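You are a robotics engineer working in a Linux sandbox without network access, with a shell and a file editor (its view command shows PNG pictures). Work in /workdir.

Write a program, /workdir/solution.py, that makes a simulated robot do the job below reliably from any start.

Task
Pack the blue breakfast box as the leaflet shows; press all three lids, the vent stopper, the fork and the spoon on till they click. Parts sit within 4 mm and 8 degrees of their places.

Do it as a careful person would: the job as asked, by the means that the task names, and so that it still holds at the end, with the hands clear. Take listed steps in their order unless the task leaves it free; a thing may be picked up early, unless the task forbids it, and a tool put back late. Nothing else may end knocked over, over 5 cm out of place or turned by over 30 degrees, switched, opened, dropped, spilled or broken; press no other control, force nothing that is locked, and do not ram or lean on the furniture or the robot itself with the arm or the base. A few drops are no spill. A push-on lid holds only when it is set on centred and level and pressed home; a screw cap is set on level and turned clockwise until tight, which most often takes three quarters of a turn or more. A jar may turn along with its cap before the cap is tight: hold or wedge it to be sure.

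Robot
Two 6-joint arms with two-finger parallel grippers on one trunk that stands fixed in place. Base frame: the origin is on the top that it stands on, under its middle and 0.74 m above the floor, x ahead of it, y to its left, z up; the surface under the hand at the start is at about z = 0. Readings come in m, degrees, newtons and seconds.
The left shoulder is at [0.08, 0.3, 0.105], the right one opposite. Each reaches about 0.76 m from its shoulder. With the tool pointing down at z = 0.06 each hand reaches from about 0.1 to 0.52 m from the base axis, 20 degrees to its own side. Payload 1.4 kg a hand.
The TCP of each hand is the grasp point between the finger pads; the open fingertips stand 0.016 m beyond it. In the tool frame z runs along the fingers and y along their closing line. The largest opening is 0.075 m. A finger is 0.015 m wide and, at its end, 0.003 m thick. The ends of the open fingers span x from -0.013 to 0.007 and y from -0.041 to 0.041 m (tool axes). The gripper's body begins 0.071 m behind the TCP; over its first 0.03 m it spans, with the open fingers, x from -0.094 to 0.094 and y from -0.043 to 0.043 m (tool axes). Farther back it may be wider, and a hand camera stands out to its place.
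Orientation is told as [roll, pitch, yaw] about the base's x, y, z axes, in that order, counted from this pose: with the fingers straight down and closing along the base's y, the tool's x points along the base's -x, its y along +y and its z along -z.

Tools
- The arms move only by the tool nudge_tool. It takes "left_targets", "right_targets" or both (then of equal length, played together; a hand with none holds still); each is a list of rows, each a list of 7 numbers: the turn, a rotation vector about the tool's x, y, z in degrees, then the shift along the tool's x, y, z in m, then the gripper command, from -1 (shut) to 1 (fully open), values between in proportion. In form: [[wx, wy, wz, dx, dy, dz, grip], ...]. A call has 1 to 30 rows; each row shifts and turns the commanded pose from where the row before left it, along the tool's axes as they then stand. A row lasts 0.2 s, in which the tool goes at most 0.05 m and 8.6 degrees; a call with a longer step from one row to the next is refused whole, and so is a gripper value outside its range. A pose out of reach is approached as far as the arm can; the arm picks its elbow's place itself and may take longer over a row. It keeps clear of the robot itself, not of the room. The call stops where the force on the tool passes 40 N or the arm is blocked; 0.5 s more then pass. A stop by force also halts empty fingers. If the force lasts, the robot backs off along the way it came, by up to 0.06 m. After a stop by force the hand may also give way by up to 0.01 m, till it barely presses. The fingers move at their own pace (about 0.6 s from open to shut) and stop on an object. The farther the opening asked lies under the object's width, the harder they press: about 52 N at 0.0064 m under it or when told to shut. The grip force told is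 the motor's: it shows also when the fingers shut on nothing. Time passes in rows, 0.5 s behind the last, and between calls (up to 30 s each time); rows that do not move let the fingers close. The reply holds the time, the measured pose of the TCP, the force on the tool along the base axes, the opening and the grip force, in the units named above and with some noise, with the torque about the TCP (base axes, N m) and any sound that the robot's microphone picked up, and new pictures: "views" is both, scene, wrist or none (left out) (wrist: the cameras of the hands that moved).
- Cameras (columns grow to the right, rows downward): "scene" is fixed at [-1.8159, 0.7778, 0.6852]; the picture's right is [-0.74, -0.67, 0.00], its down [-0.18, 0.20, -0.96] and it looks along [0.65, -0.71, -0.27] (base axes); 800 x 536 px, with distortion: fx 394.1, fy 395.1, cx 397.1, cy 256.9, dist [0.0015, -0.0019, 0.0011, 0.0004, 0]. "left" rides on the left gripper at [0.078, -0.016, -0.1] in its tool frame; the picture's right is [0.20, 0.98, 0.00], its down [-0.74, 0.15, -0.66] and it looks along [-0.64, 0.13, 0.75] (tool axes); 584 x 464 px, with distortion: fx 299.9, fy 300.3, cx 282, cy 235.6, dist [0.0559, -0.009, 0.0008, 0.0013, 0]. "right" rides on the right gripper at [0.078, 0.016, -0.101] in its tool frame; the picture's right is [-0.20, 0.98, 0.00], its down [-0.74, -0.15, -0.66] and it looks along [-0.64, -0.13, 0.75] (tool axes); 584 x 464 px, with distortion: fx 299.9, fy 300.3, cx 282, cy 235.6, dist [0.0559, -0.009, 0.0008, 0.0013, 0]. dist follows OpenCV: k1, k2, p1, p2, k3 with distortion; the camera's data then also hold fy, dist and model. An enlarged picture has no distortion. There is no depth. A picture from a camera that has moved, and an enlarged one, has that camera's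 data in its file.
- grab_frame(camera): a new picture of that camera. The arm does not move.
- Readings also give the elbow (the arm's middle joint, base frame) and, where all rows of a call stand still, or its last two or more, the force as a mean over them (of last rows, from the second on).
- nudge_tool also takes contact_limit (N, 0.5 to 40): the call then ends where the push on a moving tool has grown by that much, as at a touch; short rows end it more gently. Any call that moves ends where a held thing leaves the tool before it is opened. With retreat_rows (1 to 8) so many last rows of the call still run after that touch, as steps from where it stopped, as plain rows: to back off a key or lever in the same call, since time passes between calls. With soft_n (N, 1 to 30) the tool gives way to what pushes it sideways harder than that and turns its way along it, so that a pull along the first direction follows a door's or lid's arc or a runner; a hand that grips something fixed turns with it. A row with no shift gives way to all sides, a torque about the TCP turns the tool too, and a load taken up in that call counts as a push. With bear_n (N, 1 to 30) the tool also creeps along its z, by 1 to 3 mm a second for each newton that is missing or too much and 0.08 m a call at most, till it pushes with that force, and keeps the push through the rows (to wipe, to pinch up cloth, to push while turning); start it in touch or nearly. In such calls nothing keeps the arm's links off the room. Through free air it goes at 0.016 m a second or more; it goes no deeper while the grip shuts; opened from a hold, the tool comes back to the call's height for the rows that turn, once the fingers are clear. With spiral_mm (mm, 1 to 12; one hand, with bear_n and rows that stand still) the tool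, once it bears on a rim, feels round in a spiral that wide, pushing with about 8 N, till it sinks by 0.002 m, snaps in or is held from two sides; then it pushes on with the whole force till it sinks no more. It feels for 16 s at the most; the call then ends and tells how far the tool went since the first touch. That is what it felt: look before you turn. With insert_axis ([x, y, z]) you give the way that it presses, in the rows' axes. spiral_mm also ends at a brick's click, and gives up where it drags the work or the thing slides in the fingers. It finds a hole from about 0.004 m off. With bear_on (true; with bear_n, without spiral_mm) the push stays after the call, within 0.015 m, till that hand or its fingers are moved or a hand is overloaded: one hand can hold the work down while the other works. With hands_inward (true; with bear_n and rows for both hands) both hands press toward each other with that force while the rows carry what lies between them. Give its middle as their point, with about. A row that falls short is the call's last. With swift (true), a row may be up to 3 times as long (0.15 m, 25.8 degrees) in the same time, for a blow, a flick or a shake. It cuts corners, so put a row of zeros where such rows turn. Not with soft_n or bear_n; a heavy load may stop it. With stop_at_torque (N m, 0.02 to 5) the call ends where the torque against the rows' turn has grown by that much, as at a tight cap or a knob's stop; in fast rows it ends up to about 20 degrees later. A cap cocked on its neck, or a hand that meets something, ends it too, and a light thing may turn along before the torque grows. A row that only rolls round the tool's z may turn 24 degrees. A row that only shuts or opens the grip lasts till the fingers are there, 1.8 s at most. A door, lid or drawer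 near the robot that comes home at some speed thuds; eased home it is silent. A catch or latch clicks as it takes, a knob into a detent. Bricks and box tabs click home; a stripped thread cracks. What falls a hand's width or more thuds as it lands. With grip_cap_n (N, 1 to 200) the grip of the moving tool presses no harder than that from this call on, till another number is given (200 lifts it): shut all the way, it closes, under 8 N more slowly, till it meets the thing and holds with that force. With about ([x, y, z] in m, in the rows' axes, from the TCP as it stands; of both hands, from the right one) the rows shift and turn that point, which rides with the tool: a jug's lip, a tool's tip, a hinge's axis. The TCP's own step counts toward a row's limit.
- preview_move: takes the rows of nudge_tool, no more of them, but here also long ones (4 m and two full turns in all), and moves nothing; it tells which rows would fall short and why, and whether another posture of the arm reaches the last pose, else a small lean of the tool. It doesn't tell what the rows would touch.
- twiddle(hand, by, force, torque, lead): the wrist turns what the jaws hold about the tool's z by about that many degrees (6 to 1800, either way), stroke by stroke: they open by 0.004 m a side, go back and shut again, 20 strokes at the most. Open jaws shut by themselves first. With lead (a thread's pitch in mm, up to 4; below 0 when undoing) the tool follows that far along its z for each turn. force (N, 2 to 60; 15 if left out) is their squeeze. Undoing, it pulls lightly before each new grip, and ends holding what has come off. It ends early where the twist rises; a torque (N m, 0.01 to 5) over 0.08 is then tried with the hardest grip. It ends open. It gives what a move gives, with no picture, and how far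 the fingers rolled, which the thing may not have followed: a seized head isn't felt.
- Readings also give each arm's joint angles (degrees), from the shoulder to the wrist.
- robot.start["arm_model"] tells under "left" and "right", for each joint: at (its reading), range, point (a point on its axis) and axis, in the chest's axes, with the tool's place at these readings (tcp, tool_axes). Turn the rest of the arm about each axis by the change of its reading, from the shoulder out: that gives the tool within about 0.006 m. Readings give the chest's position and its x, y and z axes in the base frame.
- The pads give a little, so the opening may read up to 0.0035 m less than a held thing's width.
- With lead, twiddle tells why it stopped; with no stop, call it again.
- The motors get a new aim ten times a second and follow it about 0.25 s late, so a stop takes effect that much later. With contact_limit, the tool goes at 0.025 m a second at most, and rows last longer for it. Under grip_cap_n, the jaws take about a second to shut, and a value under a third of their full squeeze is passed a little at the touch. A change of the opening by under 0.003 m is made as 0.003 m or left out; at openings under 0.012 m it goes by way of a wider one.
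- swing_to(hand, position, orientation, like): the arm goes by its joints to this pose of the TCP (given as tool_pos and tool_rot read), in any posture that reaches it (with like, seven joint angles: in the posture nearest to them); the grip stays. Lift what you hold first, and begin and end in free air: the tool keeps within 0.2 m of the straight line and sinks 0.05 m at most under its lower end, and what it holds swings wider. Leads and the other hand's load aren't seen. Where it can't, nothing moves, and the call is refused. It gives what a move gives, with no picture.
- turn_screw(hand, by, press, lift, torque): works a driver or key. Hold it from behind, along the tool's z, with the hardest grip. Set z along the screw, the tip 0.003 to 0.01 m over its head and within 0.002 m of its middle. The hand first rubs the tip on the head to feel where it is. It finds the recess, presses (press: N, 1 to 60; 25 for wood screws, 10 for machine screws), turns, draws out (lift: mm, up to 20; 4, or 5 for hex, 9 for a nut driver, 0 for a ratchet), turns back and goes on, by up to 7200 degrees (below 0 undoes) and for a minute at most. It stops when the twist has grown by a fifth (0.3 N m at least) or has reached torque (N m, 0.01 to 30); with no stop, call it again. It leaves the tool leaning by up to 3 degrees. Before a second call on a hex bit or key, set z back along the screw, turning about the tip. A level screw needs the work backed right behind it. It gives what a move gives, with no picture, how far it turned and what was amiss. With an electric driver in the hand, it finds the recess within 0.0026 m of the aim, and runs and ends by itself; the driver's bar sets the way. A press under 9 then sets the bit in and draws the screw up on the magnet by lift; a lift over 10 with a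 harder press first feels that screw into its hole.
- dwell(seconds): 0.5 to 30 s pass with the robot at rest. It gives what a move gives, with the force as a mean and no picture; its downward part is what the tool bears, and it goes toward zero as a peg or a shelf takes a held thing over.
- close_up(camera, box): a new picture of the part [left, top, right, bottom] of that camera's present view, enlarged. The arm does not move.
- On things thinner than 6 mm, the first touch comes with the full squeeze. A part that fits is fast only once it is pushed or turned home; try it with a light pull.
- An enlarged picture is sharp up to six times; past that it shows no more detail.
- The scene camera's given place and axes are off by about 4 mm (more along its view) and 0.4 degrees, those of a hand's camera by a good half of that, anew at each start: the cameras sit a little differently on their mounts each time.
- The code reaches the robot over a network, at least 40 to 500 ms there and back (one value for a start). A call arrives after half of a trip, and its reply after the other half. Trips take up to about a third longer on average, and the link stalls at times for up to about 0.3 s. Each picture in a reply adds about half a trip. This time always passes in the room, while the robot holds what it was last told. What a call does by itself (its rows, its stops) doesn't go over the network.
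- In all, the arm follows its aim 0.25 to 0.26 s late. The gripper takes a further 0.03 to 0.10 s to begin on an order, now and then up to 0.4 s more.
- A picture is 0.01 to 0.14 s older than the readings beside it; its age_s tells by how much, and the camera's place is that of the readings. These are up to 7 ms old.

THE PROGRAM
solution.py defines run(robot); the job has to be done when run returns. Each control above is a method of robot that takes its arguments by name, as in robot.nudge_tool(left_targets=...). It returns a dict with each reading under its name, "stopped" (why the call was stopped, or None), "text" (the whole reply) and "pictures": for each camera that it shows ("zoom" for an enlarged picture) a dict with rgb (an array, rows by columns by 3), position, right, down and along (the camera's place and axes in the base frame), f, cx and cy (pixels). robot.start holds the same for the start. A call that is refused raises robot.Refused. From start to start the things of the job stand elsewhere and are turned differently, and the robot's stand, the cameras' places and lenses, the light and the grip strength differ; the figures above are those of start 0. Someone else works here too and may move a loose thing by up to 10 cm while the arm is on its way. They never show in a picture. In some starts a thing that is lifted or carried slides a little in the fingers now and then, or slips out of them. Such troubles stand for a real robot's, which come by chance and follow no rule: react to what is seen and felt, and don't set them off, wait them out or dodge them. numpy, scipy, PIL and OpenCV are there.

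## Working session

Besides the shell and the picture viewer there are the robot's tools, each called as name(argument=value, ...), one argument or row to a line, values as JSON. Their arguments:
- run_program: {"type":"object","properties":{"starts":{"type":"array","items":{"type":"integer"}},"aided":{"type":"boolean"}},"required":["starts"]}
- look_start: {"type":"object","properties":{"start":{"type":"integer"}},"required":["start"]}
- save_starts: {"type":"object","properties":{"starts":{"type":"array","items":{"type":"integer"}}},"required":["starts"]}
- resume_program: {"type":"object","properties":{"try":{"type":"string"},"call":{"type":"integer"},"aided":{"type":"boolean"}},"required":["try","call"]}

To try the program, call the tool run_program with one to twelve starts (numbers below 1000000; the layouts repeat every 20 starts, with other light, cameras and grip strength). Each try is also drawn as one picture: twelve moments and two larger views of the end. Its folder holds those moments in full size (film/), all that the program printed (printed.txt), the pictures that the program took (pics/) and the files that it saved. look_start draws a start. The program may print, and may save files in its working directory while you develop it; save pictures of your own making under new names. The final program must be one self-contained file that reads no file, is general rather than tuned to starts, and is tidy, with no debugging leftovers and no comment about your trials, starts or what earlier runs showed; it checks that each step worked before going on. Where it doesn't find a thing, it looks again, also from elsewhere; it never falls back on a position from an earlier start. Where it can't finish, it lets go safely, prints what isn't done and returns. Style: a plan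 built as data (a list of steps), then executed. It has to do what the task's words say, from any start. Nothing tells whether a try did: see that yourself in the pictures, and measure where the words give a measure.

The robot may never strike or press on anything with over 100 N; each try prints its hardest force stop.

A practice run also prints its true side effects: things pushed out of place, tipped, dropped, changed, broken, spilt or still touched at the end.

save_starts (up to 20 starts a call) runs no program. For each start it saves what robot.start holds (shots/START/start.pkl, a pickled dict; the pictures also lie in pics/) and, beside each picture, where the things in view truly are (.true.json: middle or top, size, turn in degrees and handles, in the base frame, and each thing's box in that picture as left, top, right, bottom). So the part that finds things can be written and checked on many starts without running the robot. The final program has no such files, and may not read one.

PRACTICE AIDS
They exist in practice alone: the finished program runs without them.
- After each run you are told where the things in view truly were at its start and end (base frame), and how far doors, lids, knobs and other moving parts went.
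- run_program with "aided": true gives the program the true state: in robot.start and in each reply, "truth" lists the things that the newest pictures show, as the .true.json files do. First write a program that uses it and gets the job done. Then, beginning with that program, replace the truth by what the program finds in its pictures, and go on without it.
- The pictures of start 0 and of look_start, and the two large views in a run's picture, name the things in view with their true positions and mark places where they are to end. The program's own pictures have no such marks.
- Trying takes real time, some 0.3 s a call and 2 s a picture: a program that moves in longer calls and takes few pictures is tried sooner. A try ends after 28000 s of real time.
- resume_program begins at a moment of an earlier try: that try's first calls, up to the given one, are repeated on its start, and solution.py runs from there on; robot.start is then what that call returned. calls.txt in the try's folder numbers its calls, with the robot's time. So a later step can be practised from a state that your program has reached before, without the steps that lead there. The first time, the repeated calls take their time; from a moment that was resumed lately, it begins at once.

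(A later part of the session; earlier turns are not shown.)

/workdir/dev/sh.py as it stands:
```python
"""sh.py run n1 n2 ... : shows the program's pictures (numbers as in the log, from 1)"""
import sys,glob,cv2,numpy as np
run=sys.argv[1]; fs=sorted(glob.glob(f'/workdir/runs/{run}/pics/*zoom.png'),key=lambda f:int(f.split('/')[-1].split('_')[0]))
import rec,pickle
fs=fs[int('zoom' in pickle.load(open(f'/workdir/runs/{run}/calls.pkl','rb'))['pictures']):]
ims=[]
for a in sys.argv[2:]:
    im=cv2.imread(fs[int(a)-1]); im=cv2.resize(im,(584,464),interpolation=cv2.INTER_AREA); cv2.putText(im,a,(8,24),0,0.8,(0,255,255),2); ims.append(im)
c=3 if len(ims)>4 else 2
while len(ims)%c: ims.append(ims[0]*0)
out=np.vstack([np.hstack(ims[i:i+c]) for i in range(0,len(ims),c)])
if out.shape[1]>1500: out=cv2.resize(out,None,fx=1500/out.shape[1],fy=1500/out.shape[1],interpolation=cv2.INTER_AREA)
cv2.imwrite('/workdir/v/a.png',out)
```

run_program(
  starts=[146,135,138,200,201,202,203,204,205,206,207,209],
)

```text
start 146: the program ran to its end; ended at 951 s after 526 calls; force stops 0; side effects: none; picture: runs/078_start146/film.png
truly, at the start (base frame, m): blue breakfast box middle [0.286, 0.203, 0.028], turned -90.0 degrees; long divider middle [0.354, 0.378, 0.033], turned -90.0 degrees; short divider middle [0.209, 0.38, 0.033], turned 0.0 degrees; green dip pot middle [0.101, 0.532, 0.018], turned 6.0 degrees; red dip pot middle [0.184, 0.545, 0.028], turned -90.0 degrees; toasted sandwich middle [0.461, 0.559, 0.023], turned 127.0 degrees; toasted sandwich middle [0.358, 0.567, 0.026], turned -105.0 degrees; green pot lid middle [0.264, 0.46, 0.015], turned -90.0 degrees; red pot lid middle [0.397, 0.431, 0.015], turned -2.0 degrees; box lid middle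 [0.391, -0.117, 0.026], turned 167.0 degrees; orange vent stopper middle [0.096, 0.022, 0.009], turned -165.0 degrees; orange fork middle [0.172, -0.039, 0.023], turned -93.0 degrees; orange spoon middle [0.231, -0.042, 0.023], turned -93.0 degrees; napkin middle [0.276, -0.37, 0.024], its own corners [[0.283, -0.385, 0.001], [0.339, -0.451, 0.005], [0.352, -0.379, 0.031], [0.157, -0.283, 0.003]], 23% lying open; grey packing board middle [0.294, 0.485, 0.013], turned -90.0 degrees; black packing board middle [0.279, -0.091, 0.009], turned -93.0 degrees
truly, at the end (base frame, m): blue breakfast box middle [0.285, 0.204, 0.028], turned -90.0 degrees; long divider middle [0.285, 0.182, 0.027], turned -90.0 degrees; short divider middle [0.285, 0.147, 0.027], turned -89.0 degrees; green dip pot middle [0.316, 0.147, 0.022], turned 25.0 degrees; red dip pot middle [0.254, 0.147, 0.022], turned 117.0 degrees; toasted sandwich middle [0.311, 0.242, 0.02], turned 91.0 degrees; toasted sandwich middle [0.258, 0.24, 0.02], turned 91.0 degrees; green pot lid middle [0.316, 0.147, 0.037], turned 120.0 degrees; box lid middle [0.285, 0.204, 0.064], turned -90.0 degrees; orange vent stopper middle [0.285, 0.13, 0.063], turned -42.0 degrees; orange fork middle [0.242, 0.205, 0.068], turned -90.0 degrees; orange spoon middle [0.328, 0.205, 0.068], turned -90.0 degrees; grey packing board middle [0.294, 0.485, 0.013], turned -90.0 degrees; napkin middle [0.276, -0.37, 0.024], its own corners [[0.283, -0.385, 0.001], [0.339, -0.451, 0.005], [0.352, -0.379, 0.031], [0.157, -0.283, 0.003]], 23% lying open

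start 135: the program ran to its end; ended at 1125 s after 548 calls; force stops 0; side effects: none; picture: runs/078_start135/film.png
truly, at the start (base frame, m): blue breakfast box middle [0.327, 0.06, 0.028], turned -98.0 degrees; long divider middle [0.404, 0.228, 0.033], turned -90.0 degrees; green dip pot middle [0.453, 0.504, 0.023], turned 83.0 degrees; red dip pot middle [0.234, 0.395, 0.028], turned -90.0 degrees; toasted sandwich middle [0.474, 0.351, 0.026], turned -153.0 degrees; toasted sandwich middle [0.166, 0.138, 0.016], turned -100.0 degrees; green pot lid middle [0.314, 0.31, 0.015], turned -90.0 degrees; red pot lid middle [0.191, 0.28, 0.014], turned 141.0 degrees; box lid middle [0.404, -0.225, 0.026], turned -90.0 degrees; orange fork middle [0.234, -0.209, 0.023], turned -90.0 degrees; orange spoon middle [0.294, -0.208, 0.023], turned -90.0 degrees; grey packing board middle [0.344, 0.335, 0.013], turned -90.0 degrees; black packing board middle [0.344, -0.255, 0.009], turned -90.0 degrees; napkin middle [0.326, -0.52, 0.024], its own corners [[0.333, -0.535, 0.001], [0.389, -0.601, 0.005], [0.402, -0.529, 0.031], [0.207, -0.433, 0.003]], 23% lying open; leaflet middle [0.609, 0.019, 0.133], turned -91.0 degrees
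truly, at the end (base frame, m): blue breakfast box middle [0.325, 0.062, 0.028], turned -99.0 degrees; long divider middle [0.322, 0.041, 0.027], turned -99.0 degrees; green dip pot middle [0.346, 0.0, 0.022], turned 0.0 degrees; toasted sandwich middle [0.304, 0.102, 0.02], turned 81.0 degrees; green pot lid middle [0.346, 0.0, 0.037], turned -24.0 degrees; box lid middle [0.325, 0.062, 0.064], turned -99.0 degrees; orange vent stopper middle [0.358, 0.293, 0.019], turned -132.0 degrees; orange fork middle [0.234, -0.209, 0.023], turned -90.0 degrees; orange spoon middle [0.294, -0.208, 0.023], turned -90.0 degrees; napkin middle [0.326, -0.52, 0.024], its own corners [[0.333, -0.535, 0.001], [0.389, -0.601, 0.005], [0.402, -0.529, 0.031], [0.207, -0.433, 0.003]], 23% lying open; grey packing board middle [0.344, 0.335, 0.013], turned -90.0 degrees; black packing board middle [0.344, -0.255, 0.009], turned -90.0 degrees
Stopped, as no hand can take the stopper to its place. Not done: stopper, fork, spoon

start 138: the program ran to its end; ended at 1103 s after 553 calls; force stops 0; side effects: none; picture: runs/078_start138/film.png
truly, at the start (base frame, m): blue breakfast box middle [0.337, -0.066, 0.028], turned -114.0 degrees; long divider middle [0.404, 0.128, 0.033], turned -90.0 degrees; short divider middle [0.259, 0.13, 0.033], turned 0.0 degrees; green dip pot middle [0.136, 0.159, 0.018], turned 177.0 degrees; red dip pot middle [0.234, 0.295, 0.028], turned -90.0 degrees; toasted sandwich middle [0.468, 0.38, 0.026], turned 16.0 degrees; toasted sandwich middle [0.419, 0.218, 0.026], turned 0.0 degrees; red pot lid middle [0.255, 0.363, 0.015], turned -40.0 degrees; box lid middle [0.404, -0.325, 0.026], turned -90.0 degrees; orange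 fork middle [0.234, -0.309, 0.023], turned -90.0 degrees; orange spoon middle [0.294, -0.308, 0.023], turned -90.0 degrees; black packing board middle [0.344, -0.355, 0.009], turned -90.0 degrees; grey packing board middle [0.344, 0.235, 0.013], turned -90.0 degrees; leaflet middle [0.603, -0.075, 0.133], turned -92.0 degrees; napkin middle [0.326, -0.62, 0.024], its own corners [[0.333, -0.635, 0.001], [0.389, -0.701, 0.005], [0.402, -0.629, 0.031], [0.207, -0.533, 0.003]], 23% lying open; black parts board middle [0.384, 0.25, -0.271], turned -90.0 degrees
truly, at the end (base frame, m): blue breakfast box middle [0.338, -0.069, 0.028], turned -115.0 degrees; long divider middle [0.329, -0.089, 0.027], turned -115.0 degrees; toasted sandwich middle [0.329, -0.023, 0.02], turned -115.0 degrees; toasted sandwich middle [0.377, -0.047, 0.02], turned -114.0 degrees; box lid middle [0.338, -0.069, 0.064], turned -115.0 degrees; orange vent stopper middle [0.307, -0.136, 0.063], turned 20.0 degrees; orange fork middle [0.299, -0.05, 0.068], turned -115.0 degrees; orange spoon middle [0.377, -0.086, 0.068], turned -114.0 degrees; napkin middle [0.326, -0.62, 0.024], its own corners [[0.333, -0.635, 0.001], [0.389, -0.701, 0.005], [0.402, -0.629, 0.031], [0.207, -0.533, 0.003]], 23% lying open; black packing board middle [0.344, -0.355, 0.009], turned -90.0 degrees; grey packing board middle [0.344, 0.235, 0.013], turned -90.0 degrees

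start 200: the program ran to its end; ended at 1044 s after 616 calls; force stops 1, the hardest at 40 N; side effects: none; picture: runs/078_start200/film.png
truly, at the start (base frame, m): blue breakfast box middle [0.306, -0.043, 0.028], turned -97.0 degrees; long divider middle [0.404, 0.128, 0.033], turned -90.0 degrees; short divider middle [0.259, 0.13, 0.033], turned 0.0 degrees; green dip pot middle [0.135, 0.151, 0.018], turned -166.0 degrees; red dip pot middle [0.234, 0.295, 0.028], turned -90.0 degrees; toasted sandwich middle [0.501, 0.359, 0.024], turned -55.0 degrees; toasted sandwich middle [0.173, 0.007, 0.016], turned -111.0 degrees; green pot lid middle [0.314, 0.21, 0.015], turned -90.0 degrees; red pot lid middle [0.291, 0.379, 0.015], turned -117.0 degrees; box lid middle [0.461, -0.399, 0.026], turned -171.0 degrees; orange vent stopper middle [0.163, -0.28, 0.009], turned -146.0 degrees; orange fork middle [0.234, -0.309, 0.023], turned -90.0 degrees; orange spoon middle [0.294, -0.308, 0.023], turned -90.0 degrees; black packing board middle [0.344, -0.355, 0.009], turned -90.0 degrees; grey packing board middle [0.344, 0.235, 0.013], turned -90.0 degrees; leaflet middle [0.609, -0.066, 0.133], turned -91.0 degrees
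truly, at the end (base frame, m): blue breakfast box middle [0.305, -0.049, 0.028], turned -97.0 degrees; long divider middle [0.303, -0.07, 0.027], turned -97.0 degrees; toasted sandwich middle [0.337, -0.015, 0.02], turned 84.0 degrees; red pot lid middle [0.269, -0.1, 0.037], turned -156.0 degrees; box lid middle [0.305, -0.049, 0.064], turned -97.0 degrees; orange vent stopper middle [0.296, -0.122, 0.063], turned 42.0 degrees; orange fork middle [0.262, -0.043, 0.068], turned -97.0 degrees; orange spoon middle [0.348, -0.053, 0.068], turned -97.0 degrees; napkin middle [0.326, -0.62, 0.024], its own corners [[0.333, -0.635, 0.001], [0.389, -0.701, 0.005], [0.402, -0.629, 0.031], [0.207, -0.533, 0.003]], 23% lying open; black packing board middle [0.344, -0.355, 0.009], turned -90.0 degrees; grey packing board middle [0.344, 0.235, 0.013], turned -90.0 degrees

start 201: the program ran to its end; ended at 1275 s after 646 calls; force stops 0; side effects: none; picture: runs/078_start201/film.png
truly, at the start (base frame, m): blue breakfast box middle [0.326, 0.015, 0.028], turned -97.0 degrees; long divider middle [0.404, 0.228, 0.033], turned -90.0 degrees; green dip pot middle [0.24, 0.146, 0.021], turned -1.0 degrees; red dip pot middle [0.234, 0.395, 0.028], turned -90.0 degrees; toasted sandwich middle [0.159, 0.455, 0.016], turned -91.0 degrees; toasted sandwich middle [0.519, 0.322, 0.021], turned -109.0 degrees; green pot lid middle [0.314, 0.31, 0.015], turned -90.0 degrees; red pot lid middle [0.144, 0.194, 0.005], turned 165.0 degrees; box lid middle [0.404, -0.225, 0.026], turned -90.0 degrees; orange fork middle [0.234, -0.209, 0.023], turned -90.0 degrees; orange spoon middle [0.294, -0.208, 0.023], turned -90.0 degrees; grey packing board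 middle [0.344, 0.335, 0.013], turned -90.0 degrees; black packing board middle [0.344, -0.255, 0.009], turned -90.0 degrees; napkin middle [0.326, -0.52, 0.024], its own corners [[0.333, -0.535, 0.001], [0.389, -0.601, 0.005], [0.402, -0.529, 0.031], [0.207, -0.433, 0.003]], 23% lying open; leaflet middle [0.596, 0.04, 0.133], turned -90.0 degrees; black parts board middle [0.384, 0.35, -0.271], turned -90.0 degrees
truly, at the end (base frame, m): blue breakfast box middle [0.328, 0.014, 0.028], turned -97.0 degrees; long divider middle [0.324, -0.008, 0.027], turned -97.0 degrees; toasted sandwich middle [0.303, 0.054, 0.02], turned 83.0 degrees; green pot lid middle [0.35, -0.048, 0.037], turned -79.0 degrees; box lid middle [0.328, 0.014, 0.064], turned -97.0 degrees; orange vent stopper middle [0.319, -0.06, 0.063], turned -67.0 degrees; orange fork middle [0.285, 0.02, 0.068], turned -97.0 degrees; orange spoon middle [0.37, 0.009, 0.068], turned -97.0 degrees; napkin middle [0.326, -0.52, 0.024], its own corners [[0.333, -0.535, 0.001], [0.389, -0.601, 0.005], [0.402, -0.529, 0.031], [0.207, -0.433, 0.003]], 23% lying open; grey packing board middle [0.344, 0.335, 0.013], turned -90.0 degrees; black packing board middle [0.344, -0.255, 0.009], turned -90.0 degrees

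start 202: the program ran to its end; ended at 977 s after 604 calls; force stops 0; side effects: none; picture: runs/078_start202/film.png
truly, at the start (base frame, m): blue breakfast box middle [0.327, -0.044, 0.028], turned -98.0 degrees; long divider middle [0.404, 0.128, 0.033], turned -90.0 degrees; short divider middle [0.259, 0.13, 0.033], turned 0.0 degrees; green dip pot middle [0.151, 0.164, 0.018], turned 115.0 degrees; red dip pot middle [0.234, 0.295, 0.028], turned -90.0 degrees; toasted sandwich middle [0.34, 0.293, 0.026], turned 19.0 degrees; toasted sandwich middle [0.181, 0.005, 0.016], turned -160.0 degrees; green pot lid middle [0.314, 0.21, 0.015], turned -90.0 degrees; red pot lid middle [0.332, 0.384, 0.015], turned -77.0 degrees; box lid middle [0.381, -0.314, 0.026], turned -94.0 degrees; orange fork middle [0.212, -0.285, 0.023], turned -94.0 degrees; orange spoon middle [0.272, -0.289, 0.023], turned -94.0 degrees; grey packing board middle [0.344, 0.235, 0.013], turned -90.0 degrees; black packing board middle [0.319, -0.339, 0.009], turned -94.0 degrees; leaflet middle [0.6, -0.051, 0.133], turned -90.0 degrees; napkin middle [0.326, -0.62, 0.024], its own corners [[0.333, -0.635, 0.001], [0.389, -0.701, 0.005], [0.402, -0.629, 0.031], [0.207, -0.533, 0.003]], 23% lying open
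truly, at the end (base frame, m): blue breakfast box middle [0.326, -0.045, 0.028], turned -100.0 degrees; long divider middle [0.322, -0.067, 0.027], turned -100.0 degrees; toasted sandwich middle [0.306, -0.004, 0.02], turned -99.0 degrees; red pot lid middle [0.286, -0.098, 0.037], turned 168.0 degrees; box lid middle [0.326, -0.045, 0.064], turned -100.0 degrees; orange vent stopper middle [0.313, -0.118, 0.063], turned -122.0 degrees; orange fork middle [0.284, -0.037, 0.068], turned -99.0 degrees; orange spoon middle [0.369, -0.052, 0.068], turned -100.0 degrees; napkin middle [0.326, -0.62, 0.024], its own corners [[0.333, -0.635, 0.001], [0.389, -0.701, 0.005], [0.402, -0.629, 0.031], [0.207, -0.533, 0.003]], 23% lying open; black packing board middle [0.319, -0.339, 0.009], turned -94.0 degrees; grey packing board middle [0.344, 0.235, 0.013], turned -90.0 degrees

start 203: the program ran to its end; ended at 1234 s after 567 calls; force stops 0; side effects: none; picture: runs/078_start203/film.png
truly, at the start (base frame, m): blue breakfast box middle [0.281, -0.025, 0.028], turned -107.0 degrees; long divider middle [0.354, 0.178, 0.033], turned -90.0 degrees; green dip pot middle [0.382, 0.473, 0.021], turned 175.0 degrees; red dip pot middle [0.184, 0.345, 0.028], turned -90.0 degrees; toasted sandwich middle [0.405, 0.367, 0.026], turned -7.0 degrees; toasted sandwich middle [0.373, 0.291, 0.026], turned -170.0 degrees; green pot lid middle [0.264, 0.26, 0.015], turned -90.0 degrees; red pot lid middle [0.131, 0.182, 0.012], turned 78.0 degrees; box lid middle [0.342, -0.275, 0.026], turned -88.0 degrees; orange vent stopper middle [0.131, -0.12, 0.009], turned 8.0 degrees; orange fork middle [0.172, -0.264, 0.023], turned -88.0 degrees; orange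 spoon middle [0.232, -0.262, 0.023], turned -88.0 degrees; grey packing board middle [0.294, 0.285, 0.013], turned -90.0 degrees; black packing board middle [0.283, -0.307, 0.009], turned -88.0 degrees; leaflet middle [0.566, -0.034, 0.133], turned -91.0 degrees; napkin middle [0.276, -0.57, 0.024], its own corners [[0.283, -0.585, 0.001], [0.339, -0.651, 0.005], [0.352, -0.579, 0.031], [0.157, -0.483, 0.003]], 23% lying open
truly, at the end (base frame, m): blue breakfast box middle [0.281, -0.025, 0.028], turned -107.0 degrees; long divider middle [0.274, -0.046, 0.027], turned -107.0 degrees; green dip pot middle [0.292, -0.09, 0.022], turned 2.0 degrees; toasted sandwich middle [0.266, 0.016, 0.02], turned -107.0 degrees; toasted sandwich middle [0.318, 0.003, 0.02], turned -107.0 degrees; box lid middle [0.281, -0.025, 0.064], turned -107.0 degrees; orange vent stopper middle [0.259, -0.096, 0.063], turned 114.0 degrees; orange fork middle [0.24, -0.012, 0.068], turned -107.0 degrees; orange spoon middle [0.322, -0.037, 0.068], turned -107.0 degrees; napkin middle [0.276, -0.57, 0.024], its own corners [[0.283, -0.585, 0.001], [0.339, -0.651, 0.005], [0.352, -0.579, 0.031], [0.157, -0.483, 0.003]], 23% lying open; black packing board middle [0.283, -0.307, 0.009], turned -88.0 degrees; grey packing board middle [0.294, 0.285, 0.013], turned -90.0 degrees

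start 204: the program ran to its end; ended at 935 s after 654 calls; force stops 0; side effects: none; picture: runs/078_start204/film.png
truly, at the start (base frame, m): blue breakfast box middle [0.322, 0.031, 0.028], turned -73.0 degrees; long divider middle [0.404, 0.228, 0.033], turned -90.0 degrees; red dip pot middle [0.234, 0.395, 0.028], turned -90.0 degrees; toasted sandwich middle [0.451, 0.381, 0.026], turned -62.0 degrees; toasted sandwich middle [0.306, 0.483, 0.025], turned -41.0 degrees; green pot lid middle [0.314, 0.31, 0.015], turned -90.0 degrees; red pot lid middle [0.019, 0.147, 0.005], turned 150.0 degrees; box lid middle [0.404, -0.225, 0.026], turned -90.0 degrees; orange vent stopper middle [0.446, -0.073, 0.009], turned -44.0 degrees; orange fork middle [0.234, -0.209, 0.023], turned -90.0 degrees; orange spoon middle [0.294, -0.208, 0.023], turned -90.0 degrees; grey packing board middle [0.344, 0.335, 0.013], turned -90.0 degrees; black packing board middle [0.344, -0.255, 0.009], turned -90.0 degrees; napkin middle [0.326, -0.52, 0.024], its own corners [[0.333, -0.535, 0.001], [0.389, -0.601, 0.005], [0.402, -0.529, 0.031], [0.207, -0.433, 0.003]], 23% lying open; leaflet middle [0.617, 0.02, 0.133], turned -91.0 degrees
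truly, at the end (base frame, m): blue breakfast box middle [0.322, 0.031, 0.028], turned -73.0 degrees; long divider middle [0.328, 0.011, 0.027], turned -73.0 degrees; toasted sandwich middle [0.337, 0.075, 0.02], turned 108.0 degrees; toasted sandwich middle [0.284, 0.059, 0.02], turned -72.0 degrees; green pot lid middle [0.368, -0.015, 0.037], turned 166.0 degrees; box lid middle [0.322, 0.031, 0.064], turned -73.0 degrees; orange vent stopper middle [0.344, -0.039, 0.063], turned -177.0 degrees; orange fork middle [0.281, 0.019, 0.068], turned -72.0 degrees; orange spoon middle [0.363, 0.045, 0.068], turned -72.0 degrees; napkin middle [0.326, -0.52, 0.024], its own corners [[0.333, -0.535, 0.001], [0.389, -0.601, 0.005], [0.402, -0.529, 0.031], [0.207, -0.433, 0.003]], 23% lying open; grey packing board middle [0.344, 0.335, 0.013], turned -90.0 degrees; black packing board middle [0.344, -0.255, 0.009], turned -90.0 degrees

start 205: the program ran to its end; ended at 1052 s after 505 calls; force stops 0; side effects: none; picture: runs/078_start205/film.png
truly, at the start (base frame, m): blue breakfast box middle [0.341, -0.057, 0.028], turned -98.0 degrees; long divider middle [0.404, 0.128, 0.033], turned -90.0 degrees; short divider middle [0.259, 0.13, 0.033], turned 0.0 degrees; green dip pot middle [0.385, 0.295, 0.028], turned -43.0 degrees; red dip pot middle [0.234, 0.295, 0.028], turned -90.0 degrees; toasted sandwich middle [0.484, 0.338, 0.026], turned 50.0 degrees; toasted sandwich middle [0.334, 0.4, 0.023], turned -78.0 degrees; red pot lid middle [0.134, 0.182, 0.005], turned -126.0 degrees; box lid middle [0.378, -0.319, 0.026], turned -88.0 degrees; orange fork middle [0.207, -0.31, 0.023], turned -88.0 degrees; orange spoon middle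 [0.267, -0.307, 0.023], turned -88.0 degrees; grey packing board middle [0.344, 0.235, 0.013], turned -90.0 degrees; black packing board middle [0.319, -0.352, 0.009], turned -88.0 degrees; leaflet middle [0.607, -0.068, 0.133], turned -87.0 degrees; napkin middle [0.326, -0.62, 0.024], its own corners [[0.333, -0.635, 0.001], [0.389, -0.701, 0.005], [0.402, -0.629, 0.031], [0.207, -0.533, 0.003]], 23% lying open; black parts board middle [0.384, 0.25, -0.271], turned -90.0 degrees
truly, at the end (base frame, m): blue breakfast box middle [0.342, -0.059, 0.028], turned -99.0 degrees; long divider middle [0.338, -0.082, 0.027], turned -99.0 degrees; green dip pot middle [0.364, -0.122, 0.022], turned 85.0 degrees; toasted sandwich middle [0.375, -0.025, 0.02], turned -98.0 degrees; toasted sandwich middle [0.32, -0.02, 0.02], turned 82.0 degrees; box lid middle [0.342, -0.059, 0.064], turned -99.0 degrees; orange vent stopper middle [0.331, -0.133, 0.063], turned -143.0 degrees; orange fork middle [0.3, -0.052, 0.068], turned -99.0 degrees; orange spoon middle [0.385, -0.066, 0.068], turned -98.0 degrees; napkin middle [0.326, -0.62, 0.024], its own corners [[0.333, -0.635, 0.001], [0.389, -0.701, 0.005], [0.402, -0.629, 0.031], [0.207, -0.533, 0.003]], 23% lying open; black packing board middle [0.319, -0.352, 0.009], turned -88.0 degrees; grey packing board middle [0.344, 0.235, 0.013], turned -90.0 degrees

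start 206: the program ran to its end; ended at 1235 s after 690 calls; force stops 1, the hardest at 42 N; side effects: none; picture: runs/078_start206/film.png
truly, at the start (base frame, m): blue breakfast box middle [0.286, 0.203, 0.028], turned -90.0 degrees; long divider middle [0.354, 0.378, 0.033], turned -90.0 degrees; short divider middle [0.209, 0.38, 0.033], turned 0.0 degrees; green dip pot middle [0.101, 0.532, 0.018], turned 6.0 degrees; red dip pot middle [0.184, 0.545, 0.028], turned -90.0 degrees; toasted sandwich middle [0.461, 0.559, 0.023], turned 127.0 degrees; toasted sandwich middle [0.358, 0.567, 0.026], turned -105.0 degrees; green pot lid middle [0.264, 0.46, 0.015], turned -90.0 degrees; red pot lid middle [0.397, 0.431, 0.015], turned -2.0 degrees; box lid middle [0.391, -0.117, 0.026], turned 167.0 degrees; orange fork middle [0.172, -0.039, 0.023], turned -93.0 degrees; orange spoon middle [0.231, -0.042, 0.023], turned -93.0 degrees; napkin middle [0.276, -0.37, 0.024], its own corners [[0.283, -0.385, 0.001], [0.339, -0.451, 0.005], [0.352, -0.379, 0.031], [0.157, -0.283, 0.003]], 23% lying open; grey packing board middle [0.294, 0.485, 0.013], turned -90.0 degrees; black packing board middle [0.279, -0.091, 0.009], turned -93.0 degrees; beech toast board middle [0.266, 0.47, -0.137], turned -90.0 degrees
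truly, at the end (base frame, m): blue breakfast box middle [0.278, 0.196, 0.028], turned -92.0 degrees; long divider middle [0.277, 0.174, 0.027], turned -92.0 degrees; short divider middle [0.276, 0.139, 0.027], turned -92.0 degrees; green dip pot middle [0.307, 0.139, 0.022], turned 19.0 degrees; red dip pot middle [0.247, 0.139, 0.022], turned -171.0 degrees; toasted sandwich middle [0.307, 0.232, 0.02], turned -92.0 degrees; toasted sandwich middle [0.252, 0.233, 0.02], turned 88.0 degrees; green pot lid middle [0.307, 0.139, 0.037], turned 120.0 degrees; box lid middle [0.278, 0.196, 0.064], turned -92.0 degrees; orange vent stopper middle [0.276, 0.122, 0.063], turned 39.0 degrees; orange fork middle [0.235, 0.198, 0.068], turned -92.0 degrees; orange spoon middle [0.321, 0.195, 0.068], turned -92.0 degrees; grey packing board middle [0.294, 0.485, 0.013], turned -90.0 degrees; napkin middle [0.276, -0.37, 0.024], its own corners [[0.283, -0.385, 0.001], [0.339, -0.451, 0.005], [0.352, -0.379, 0.031], [0.157, -0.283, 0.003]], 23% lying open; beech toast board middle [0.266, 0.47, -0.137], turned -90.0 degrees

start 207: the program ran to its end; ended at 890 s after 511 calls; force stops 0; side effects: none; picture: runs/078_start207/film.png
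truly, at the start (base frame, m): blue breakfast box middle [0.305, 0.029, 0.028], turned -91.0 degrees; long divider middle [0.404, 0.228, 0.033], turned -90.0 degrees; green dip pot middle [0.436, 0.117, 0.018], turned 69.0 degrees; red dip pot middle [0.234, 0.395, 0.028], turned -90.0 degrees; toasted sandwich middle [0.404, 0.295, 0.026], turned -135.0 degrees; toasted sandwich middle [0.344, 0.469, 0.026], turned -10.0 degrees; green pot lid middle [0.314, 0.31, 0.015], turned -90.0 degrees; red pot lid middle [0.039, 0.113, 0.005], turned -37.0 degrees; box lid middle [0.404, -0.225, 0.026], turned -90.0 degrees; orange fork middle [0.234, -0.209, 0.023], turned -90.0 degrees; orange spoon middle [0.294, -0.208, 0.023], turned -90.0 degrees; grey packing board middle [0.344, 0.335, 0.013], turned -90.0 degrees; black packing board middle [0.344, -0.255, 0.009], turned -90.0 degrees; napkin middle [0.326, -0.52, 0.024], its own corners [[0.333, -0.535, 0.001], [0.389, -0.601, 0.005], [0.402, -0.529, 0.031], [0.207, -0.433, 0.003]], 23% lying open; beech toast board middle [0.316, 0.32, -0.137], turned -90.0 degrees; white salad board middle [0.316, -0.26, -0.158], turned -90.0 degrees
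truly, at the end (base frame, m): blue breakfast box middle [0.305, 0.03, 0.028], turned -92.0 degrees; long divider middle [0.304, 0.008, 0.027], turned -91.0 degrees; green dip pot middle [0.333, -0.028, 0.022], turned 53.0 degrees; toasted sandwich middle [0.334, 0.067, 0.02], turned 89.0 degrees; toasted sandwich middle [0.279, 0.068, 0.02], turned -91.0 degrees; green pot lid middle [0.333, -0.028, 0.037], turned -170.0 degrees; box lid middle [0.305, 0.03, 0.064], turned -92.0 degrees; orange vent stopper middle [0.303, -0.044, 0.063], turned 33.0 degrees; orange fork middle [0.263, 0.032, 0.068], turned -91.0 degrees; orange spoon middle [0.348, 0.029, 0.068], turned -92.0 degrees; napkin middle [0.326, -0.52, 0.024], its own corners [[0.333, -0.535, 0.001], [0.389, -0.601, 0.005], [0.402, -0.529, 0.031], [0.207, -0.433, 0.003]], 23% lying open; grey packing board middle [0.344, 0.335, 0.013], turned -90.0 degrees; black packing board middle [0.344, -0.255, 0.009], turned -90.0 degrees

start 209: the program ran to its end; ended at 1000 s after 535 calls; force stops 0; side effects: none; picture: runs/078_start209/film.png
truly, at the start (base frame, m): blue breakfast box middle [0.334, -0.075, 0.028], turned -84.0 degrees; long divider middle [0.404, 0.128, 0.033], turned -90.0 degrees; short divider middle [0.259, 0.13, 0.033], turned 0.0 degrees; green dip pot middle [0.31, 0.072, 0.024], turned 130.0 degrees; red dip pot middle [0.234, 0.295, 0.028], turned -90.0 degrees; toasted sandwich middle [0.139, 0.161, 0.016], turned 44.0 degrees; toasted sandwich middle [0.342, 0.306, 0.026], turned -93.0 degrees; green pot lid middle [0.314, 0.21, 0.015], turned -90.0 degrees; red pot lid middle [0.416, 0.279, 0.015], turned -73.0 degrees; box lid middle [0.404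, -0.325, 0.026], turned -90.0 degrees; orange fork middle [0.234, -0.309, 0.023], turned -90.0 degrees; orange spoon middle [0.294, -0.308, 0.023], turned -90.0 degrees; grey packing board middle [0.344, 0.235, 0.013], turned -90.0 degrees; black packing board middle [0.344, -0.355, 0.009], turned -90.0 degrees; leaflet middle [0.612, -0.042, 0.133], turned -88.0 degrees; napkin middle [0.326, -0.62, 0.024], its own corners [[0.333, -0.635, 0.001], [0.389, -0.701, 0.005], [0.402, -0.629, 0.031], [0.207, -0.533, 0.003]], 23% lying open
truly, at the end (base frame, m): blue breakfast box middle [0.333, -0.077, 0.028], turned -84.0 degrees; long divider middle [0.336, -0.098, 0.027], turned -83.0 degrees; toasted sandwich middle [0.302, -0.042, 0.02], turned -83.0 degrees; red pot lid middle [0.308, -0.137, 0.037], turned 52.0 degrees; box lid middle [0.333, -0.077, 0.064], turned -83.0 degrees; orange vent stopper middle [0.342, -0.15, 0.063], turned 134.0 degrees; orange fork middle [0.29, -0.081, 0.068], turned -84.0 degrees; orange spoon middle [0.376, -0.071, 0.068], turned -83.0 degrees; napkin middle [0.326, -0.62, 0.024], its own corners [[0.333, -0.635, 0.001], [0.389, -0.701, 0.005], [0.402, -0.629, 0.031], [0.207, -0.533, 0.003]], 23% lying open; black packing board middle [0.344, -0.355, 0.009], turned -90.0 degrees; grey packing board middle [0.344, 0.235, 0.013], turned -90.0 degrees
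```

```bash
cd /workdir; ./sm runs/078_* | cut -c1-260; awk '/STEP stopper/{f=1} f' runs/078_start135/log.txt | grep -v '^   \.' | cut -c1-200 | head -80
```

```text
== 078_start135 Stopped, as no hand can take the stopper to its place. Not done: stopper, fork, spoon
#174 red pot lid (left, 6.1, relay, 10, 30);#388 stopper (right, 16.8, relay, 10, 10);#462 pressed False [0.4 2.3 0.9 -3.7 -1.1 6.3];#486 pressed False [-0.2 2.3 0.7 -4.9 -0.8 5.6];#511 pressed False [0.5 3 1.6 -3.4 -1.2 5.5];#512 stopper (left, 6.8, relay, 45
   
== 078_start138 
#235 green pot lid (left, 3.6, relay, 0, 0);#401 stopper (right, 12.8, relay, 0, 0);#423 stopper (right, 10.4, relay, 50, 40);
   
== 078_start146 
#283 second sandwich (left, 11.5, relay, 8, 19);#334 box lid (left, 8.5, relay, 30, 30);
   
== 078_start200 
#261 the first sandwich is not where it was;#268 found [97.9 72.6 0 ] 9.98e-05;#285 first sandwich (left, 5.4, relay, 20, 20);#353 second sandwich (left, 4.9, relay, 15, 20);#466 pressed False [1.1 1.2 -0.1 0 0.3 0.2];
   
== 078_start201 
#112 the red pot is not where it was;#116 found [238.1 296.8 10 ] 0.00048;#164 green pot (left, 14, relay, 15, 0);#196 green pot (left, 11.2, relay, 40, 50);#209 the fingers did not get round the green pot;#211 green pot (left, 12.7, relay, 0, 0);#248 green po
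   
== 078_start202 
#211 green pot lid (left, 4.1, relay, 0, 0);#413 pressed False [0.8 0.1 -0.5 0.1 0.7 1.1];#459 pressed False [0.4 1.3 -0.8 -1.8 1.3 -1.1];
   
== 078_start203 
#153 green pot (left, 12.6, relay, 0, 0);#176 green pot (left, 10.8, relay, 45, 45);#239 red pot lid (left, 4.9, relay, 13, 20);
   
== 078_start204 
#244 the fingers did not get round the red pot lid;#324 red pot lid (right, 8.2, relay, 20, 20);
   
== 078_start205 
#140 green pot (left, 3.8, relay, 0, 0);#233 green pot lid (left, 3.9, relay, 0, 0);
   
== 078_start206 
#269 second sandwich (left, 11.6, relay, 9, 16);#282 the hand is empty;#286 found [497.9 569.8 0 ] 0.0031;#292 second sandwich (left, 12.5, relay, 10, 16);#347 box lid (left, 8.5, relay, 30, 30);#373 the hand is empty;#377 found [350.1 474.1 10 ] 0.0102;#387 t
   
== 078_start207 

   
== 078_start209 
#109 red pot (left, 3.1, relay, 0, 0);#188 red pot lid (left, 3.7, relay, 0, 0);#250 green pot lid (left, 3.8, relay, 0, 0);
   
#379/113 STEP stopper
#387/116 orient stopper 13.2 m0.43 s286 90 m0.90 s341 180 m0.32 s376
#388/116 allows right [168.1 -24.2  24.9] None
#388/116 carry stopper ('right', 16.8, 'relay', 10, 10)
#390/117 sight stopper [-0.0 -0.0 0.3 -0.4 0.6 -0.1] m0.97 s113
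#392/118 sight stopper [-0.0 -0.0 0.4 0.3 0.6 -0.2] m0.95 s116
#394/118 down 0.174 [-0.3 0.1 -0.0 -0.8 -1.5 -0.0] [0. 0. 0.]
#398/118 allows right [168.5 -18.2  69.9] None
#399/118 allows right [168.5 -18.2  69.9] None
#405/118 allows right [184.8 -90.  123.6] None
#406/118 allows right [184.8 -90.  123.6] None
#409/119 allows right [ 126.2 -102.   128.7] None
#412/120 allows right [ 258.2 -115.7  102.2] None
#414/121 orient stopper 0.000269 m0.49 s280 90 m0.93 s350 169 m0.45 s389
#416/121 allows left [169.7 -24.8  25.3] None
#416/121 carry stopper ('left', 13.3, '', 45, 45)
#417/121 allows left [170.1 -20.   61.9] None
#418/121 allows left [170.1 -20.   61.9] None
#419/121 allows left [170.1 -20.   61.9] None
#420/121 allows left [170.1 -20.   61.9] None
#421/121 allows left [170.1 -20.   61.9] None
#424/122 sight stopper [0.0 0.0 -0.1 0.4 -3.4 0.5] m0.96 s103
#426/123 sight stopper [0.0 -0.0 0.3 0.0 -0.3 -0.1] m0.97 s106
#428/123 down 0.202 [-0.0 -0.1 0.2 0.2 -0.9 -0.5] [0. 0. 0.]
#432/123 allows left [300.7 -18.5 119.5] None
#433/123 allows left [300.7 -18.5 119.5] None
#434/123 allows left [300.7 -18.5 119.5] None
#435/123 allows left [300.7 -18.5 119.5] None
#440/124 sight box lid [0.2 0.1 0.1 0.6 -1.2 0.6] m0.96 s643
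#441/125 watcher box lid [-0.2 -0.2 -0.1 -3.8 3.8 -8.7] m0.63 s697 m0.54 s666 m0.39 s721
#441/125 held stopper [-0.0 0.9 0.0 -0.6 0.1 0.8] m0.41 s87
#441/125 slid? [-0.0 0.9 0.0 -0.6 0.1 0.8] m0.41 s87
#441/125 sight box lid [0.0 0.1 -0.0 0.0 -0.0 0.2] m0.79 s1337
#441/125 at est(73.2 -0.7 102.6 0.0)
#444/126 sight box lid [0.0 0.1 0.2 0.7 0.5 -0.2] m0.89 s554
#445/127 watcher box lid [-0.1 -0.1 -0.0 -2.9 4.5 -8.6] m0.54 s679 m0.47 s652 m0.34 s719
#445/127 held stopper [0.0 0.8 0.0 -0.1 -0.1 0.2] m0.57 s54
#445/127 slid? [-0.2 0.9 -0.0 -3.7 0.5 6.5] m0.81 s53
#445/127 sight box lid [-0.0 0.1 0.0 0.0 -0.0 -0.0] m0.89 s554
#445/127 at est(73.8 0.2 69.2 0.0)
#447/128 sight box lid [-0.0 0.0 -0.0 0.4 -0.3 0.1] m0.89 s542
#448/129 watcher box lid [-0.1 0.0 -0.0 -2.6 4.3 -8.7] m0.54 s661 m0.47 s633 m0.37 s707
#448/129 held stopper [-0.0 -0.0 -0.0 0.0 0.0 0.0] m0.84 s44
#448/129 sight box lid [-0.0 0.0 -0.0 0.0 0.0 0.0] m0.89 s542
#448/129 at est(73.2 -1.4 62.5 0.0)
#448/129 down 0.895 -0.12 -0.141
#449/129 press 10 [-0.0 -0.3 0.2 -3.5 -0.6 2.2]
#450/129 press 15 [0.0 -0.4 0.3 -4.2 -0.8 2.9]
#451/129 press 20 [-0.0 -0.3 0.3 -4.7 -0.9 2.8]
#452/129 press 25 [0.2 -0.3 0.3 -5.0 -0.9 3.2]
#453/129 press 30 [0.2 -0.2 0.4 -5.7 -1.0 3.6]
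#454/129 press 35 [0.3 -0.2 0.1 -6.3 -1.1 3.8]
#455/129 press 40 [0.5 -0.2 0.4 -7.3 -2.4 5.0]
#456/129 press 45 [0.6 -0.3 0.3 -7.5 -2.6 5.7]
#457/129 press 50 [0.6 -0.4 0.6 -8.4 -2.6 6.4]
#458/129 press 55 [0.5 -0.4 0.8 -10.1 -3.3 7.9]
#459/129 press 60 [0.9 -0.5 0.9 -11.2 -3.1 8.9]
#460/129 press 65 [1.0 -0.6 1.0 -11.9 -3.5 9.4]
#461/129 press 70 [1.1 -0.7 0.9 -12.3 -3.5 9.9]
#462/129 pressed False [0.4 2.3 0.9 -3.7 -1.1 6.3]
#464/130 sight box lid [0.1 0.1 -0.7 -1.6 2.5 0.4] m0.93 s620
#465/131 watcher box lid [0.1 -0.1 -0.0 -4.3 -2.5 -8.1] m0.47 s678 m0.47 s676 m0.46 s698
#465/131 held stopper [-0.1 -0.8 -0.0 0.3 0.3 -0.2] m0.81 s53
#465/131 slid? [-0.1 -0.8 -0.0 0.3 0.3 -0.2] m0.81 s53
#465/131 sight box lid [0.0 0.0 0.0 0.0 -0.0 0.1] m0.93 s620
#465/131 at est(72.4 0.9 85.3 0.0)
#467/132 sight box lid [0.0 0.0 -0.3 -0.9 -2.0 -0.3] m0.92 s574
#468/133 watcher box lid [0.1 -0.0 -0.3 -5.3 -4.7 -8.4] m0.47 s676 m0.47 s676 m0.34 s761
#468/133 held stopper [-0.0 -0.7 -0.0 0.2 0.1 0.0] m0.76 s52
#468/133 slid? [-0.1 -0.0 -0.0 -1.3 0.2 2.4] m0.92 s54
#468/133 sight box lid [-0.0 -0.0 0.0 -0.0 0.0 -0.0] m0.91 s574
#468/133 at est(71.4 -0.8 74.4 0.0)
#471/134 sight box lid [-0.0 -0.0 0.2 1.0 0.7 0.1] m0.89 s546
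#472/135 watcher box lid [0.1 -0.1 -0.1 -2.9 4.5 -8.5] m0.52 s668 m0.43 s644 m0.36 s736
#472/135 held stopper [-0.0 -0.0 -0.0 0.0 0.0 0.0] m0.92 s43
#472/135 sight box lid [-0.0 -0.0 -0.0 -0.0 0.0 -0.0] m0.89 s546
#472/135 at est(75.3 -1.1 62.1 0.0)
#472/135 down 1.49 -0.496 -0.481
#473/135 press 10 [0.2 -0.7 0.0 -4.7 -1.0 2.6]
#474/135 press 15 [0.5 -0.8 0.2 -5.6 -1.1 3.3]
```

```bash
cd /workdir; awk '/STEP stopper/{f=1} f' runs/078_start135/log.txt | grep -v ' press \|allows' | cut -c1-200 | awk '/#428/{g=1} g' | grep -v '^   \.4[5-9]\|^   \.50' | tail -75; ./py sh.py 078_start135 122 123 124 125 126 127 128 129
```

```text
   .449 l n2  [299.  -19.1  84.1] F [-0.  1.  7.] w16.5 g52  
#462/129 pressed False [0.4 2.3 0.9 -3.7 -1.1 6.3]
#464/130 sight box lid [0.1 0.1 -0.7 -1.6 2.5 0.4] m0.93 s620
#465/131 watcher box lid [0.1 -0.1 -0.0 -4.3 -2.5 -8.1] m0.47 s678 m0.47 s676 m0.46 s698
#465/131 held stopper [-0.1 -0.8 -0.0 0.3 0.3 -0.2] m0.81 s53
#465/131 slid? [-0.1 -0.8 -0.0 0.3 0.3 -0.2] m0.81 s53
#465/131 sight box lid [0.0 0.0 0.0 0.0 -0.0 0.1] m0.93 s620
#465/131 at est(72.4 0.9 85.3 0.0)
#467/132 sight box lid [0.0 0.0 -0.3 -0.9 -2.0 -0.3] m0.92 s574
#468/133 watcher box lid [0.1 -0.0 -0.3 -5.3 -4.7 -8.4] m0.47 s676 m0.47 s676 m0.34 s761
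#468/133 held stopper [-0.0 -0.7 -0.0 0.2 0.1 0.0] m0.76 s52
#468/133 slid? [-0.1 -0.0 -0.0 -1.3 0.2 2.4] m0.92 s54
#468/133 sight box lid [-0.0 -0.0 0.0 -0.0 0.0 -0.0] m0.91 s574
#468/133 at est(71.4 -0.8 74.4 0.0)
#471/134 sight box lid [-0.0 -0.0 0.2 1.0 0.7 0.1] m0.89 s546
#472/135 watcher box lid [0.1 -0.1 -0.1 -2.9 4.5 -8.5] m0.52 s668 m0.43 s644 m0.36 s736
#472/135 held stopper [-0.0 -0.0 -0.0 0.0 0.0 0.0] m0.92 s43
#472/135 sight box lid [-0.0 -0.0 -0.0 -0.0 0.0 -0.0] m0.89 s546
#472/135 at est(75.3 -1.1 62.1 0.0)
#472/135 down 1.49 -0.496 -0.481
#486/135 pressed False [-0.2 2.3 0.7 -4.9 -0.8 5.6]
#488/136 sight box lid [0.0 0.1 0.2 0.4 1.6 0.1] m0.93 s617
#489/137 watcher box lid [0.0 0.1 0.1 -2.9 5.7 -8.3] m0.48 s685 m0.48 s685 m0.49 s705
#489/137 held stopper [-0.0 -0.9 -0.0 0.4 0.2 -0.3] m0.81 s54
#489/137 slid? [-0.0 -0.9 -0.0 0.4 0.2 -0.3] m0.81 s54
#489/137 sight box lid [0.0 0.0 0.0 0.0 -0.0 0.0] m0.93 s617
#489/137 at est(74.8 -2.3 84.6 0.0)
#491/138 sight box lid [-0.1 -0.0 -0.1 -0.3 -1.1 -0.4] m0.93 s589
#492/139 watcher box lid [0.0 0.0 -0.1 -4.5 -4.3 -8.3] m0.51 s676 m0.51 s676 m0.30 s738
#492/139 held stopper [-0.0 -0.3 -0.0 0.2 -0.0 -0.2] m0.78 s53
#492/139 slid? [-0.0 -0.3 -0.0 0.2 -0.0 -0.2] m0.78 s53
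#492/139 sight box lid [-0.0 -0.0 0.0 -0.0 -0.0 -0.1] m0.93 s592
#492/139 at est(72.8 -1.9 78.1 0.0)
#496/140 sight box lid [0.0 -0.0 -0.2 -0.8 -0.6 -0.1] m0.90 s547
#497/141 watcher box lid [0.0 0.2 -0.2 -4.1 4.3 -9.1] m0.47 s662 m0.42 s638 m0.34 s720
#497/141 held stopper [0.0 0.0 0.0 0.0 -0.0 0.0] m0.94 s42
#497/141 sight box lid [0.0 -0.0 0.0 -0.0 -0.0 -0.0] m0.90 s548
#497/141 at est(73.1 -0.5 63.1 0.0)
#497/141 down 0.801 0.484 0.481
   .510 l n2  [293.  -16.2  72.6] F [ 1.  0. 32.] w16.5 g52  
   .511 l n2  [296.9 -16.4  83.1] F [-2.  2.  6.] w16.5 g52  
#511/141 pressed False [0.5 3.0 1.6 -3.4 -1.2 5.5]
   .512 l n4  [297.1 -15.8 111.9] F [-0. -4. -1.] w16.5 g52  
#512/141 carry stopper ('left', 6.8, 'relay', 45, 45)
   .513 r n14  [ 170.  -532.4  215.4] F [-0. -1.  0.] w74.9 g0  
   .516 l n68  [340.1 272.2  88. ] F [ 2.  1. -0.] w16.5 g53  
   .517 l n9 cont=15 [342.7 273.3  46.5] F [0. 0. 0.] w16.5 g52  
   .518 l n1 cont=15 [341.3 272.3  42.6] F [ 1.  1. -0.] w16.5 g52  
   .519 l n1  [342.  272.   42.8] F [1. 1. 1.] w29.4 g0  
   .520 l n6  [342.5 271.1 101. ] F [ 0.  0. -1.] w29.4 g0  
   .521 l n12  [306.9 311.4 116. ] F [2. 2. 1.] w74.9 g0  
   .523 l n17  [330.4 233.8 120.2] F [ 2. -1.  2.] w74.9 g0  
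   .525 l n27  [338.8 336.6 128.4] F [4. 1. 1.] w74.9 g0  
#526/144 orient stopper 2.07e-05 m0.00 s277 90 m0.00 s308 180 m0.00 s381
#526/144 find stopper
   .527 l n9  [321.1 231.  173.6] F [ 0.  0. -1.] w74.9 g0  
   .529 l n6  [269.6 277.  252.7] F [ 1. -0.  2.] w74.9 g0  
#530/146 search stopper [357.5 290.3   7.8] 9.97 m0.98 s229
#530/146 found [357.5 290.3   7.8] 9.97
   .531 l n7  [309.4 310.1 129.8] F [-2. -1. -0.] w74.9 g0  
   .533 l n24  [357.4 259.2 102.1] F [-3.  2. -0.] w74.9 g0  
   .535 l n9  [298.1 295.7 141.1] F [ 3. -1.  1.] w74.9 g0  
#536/149 orient stopper 4.05 m0.85 s280 90 m0.51 s305 180 m0.91 s384
#536/149 carry stopper None
#536/149 find stopper
   .537 l n8  [292.8 360.8 199.5] F [-0. -3. -3.] w74.9 g0  
   .539 l n6  [345.  393.9 174.9] F [-3. -4. -2.] w74.9 g0  
#540/151 search stopper [357.3 287.6   4.6] 13.1 m0.96 s229
#540/151 found [357.3 287.6   4.6] 13.1
   .541 l n12  [298.  296.  142.3] F [2. 2. 3.] w74.9 g0  
   .543 l n21  [358.3 369.  133.5] F [-1. -1. -1.] w74.9 g0  
   .546 l n34  [331.2 233.1 122.1] F [ 3. -1.  2.] w74.9 g0  
#547/154 orient stopper 4.24 m0.87 s282 79.6 m0.55 s284 180 m0.93 s368
#547/154 carry stopper None
   .548 l n18  [167.6 532.  216.4] F [2. 2. 2.] w74.9 g0  
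```

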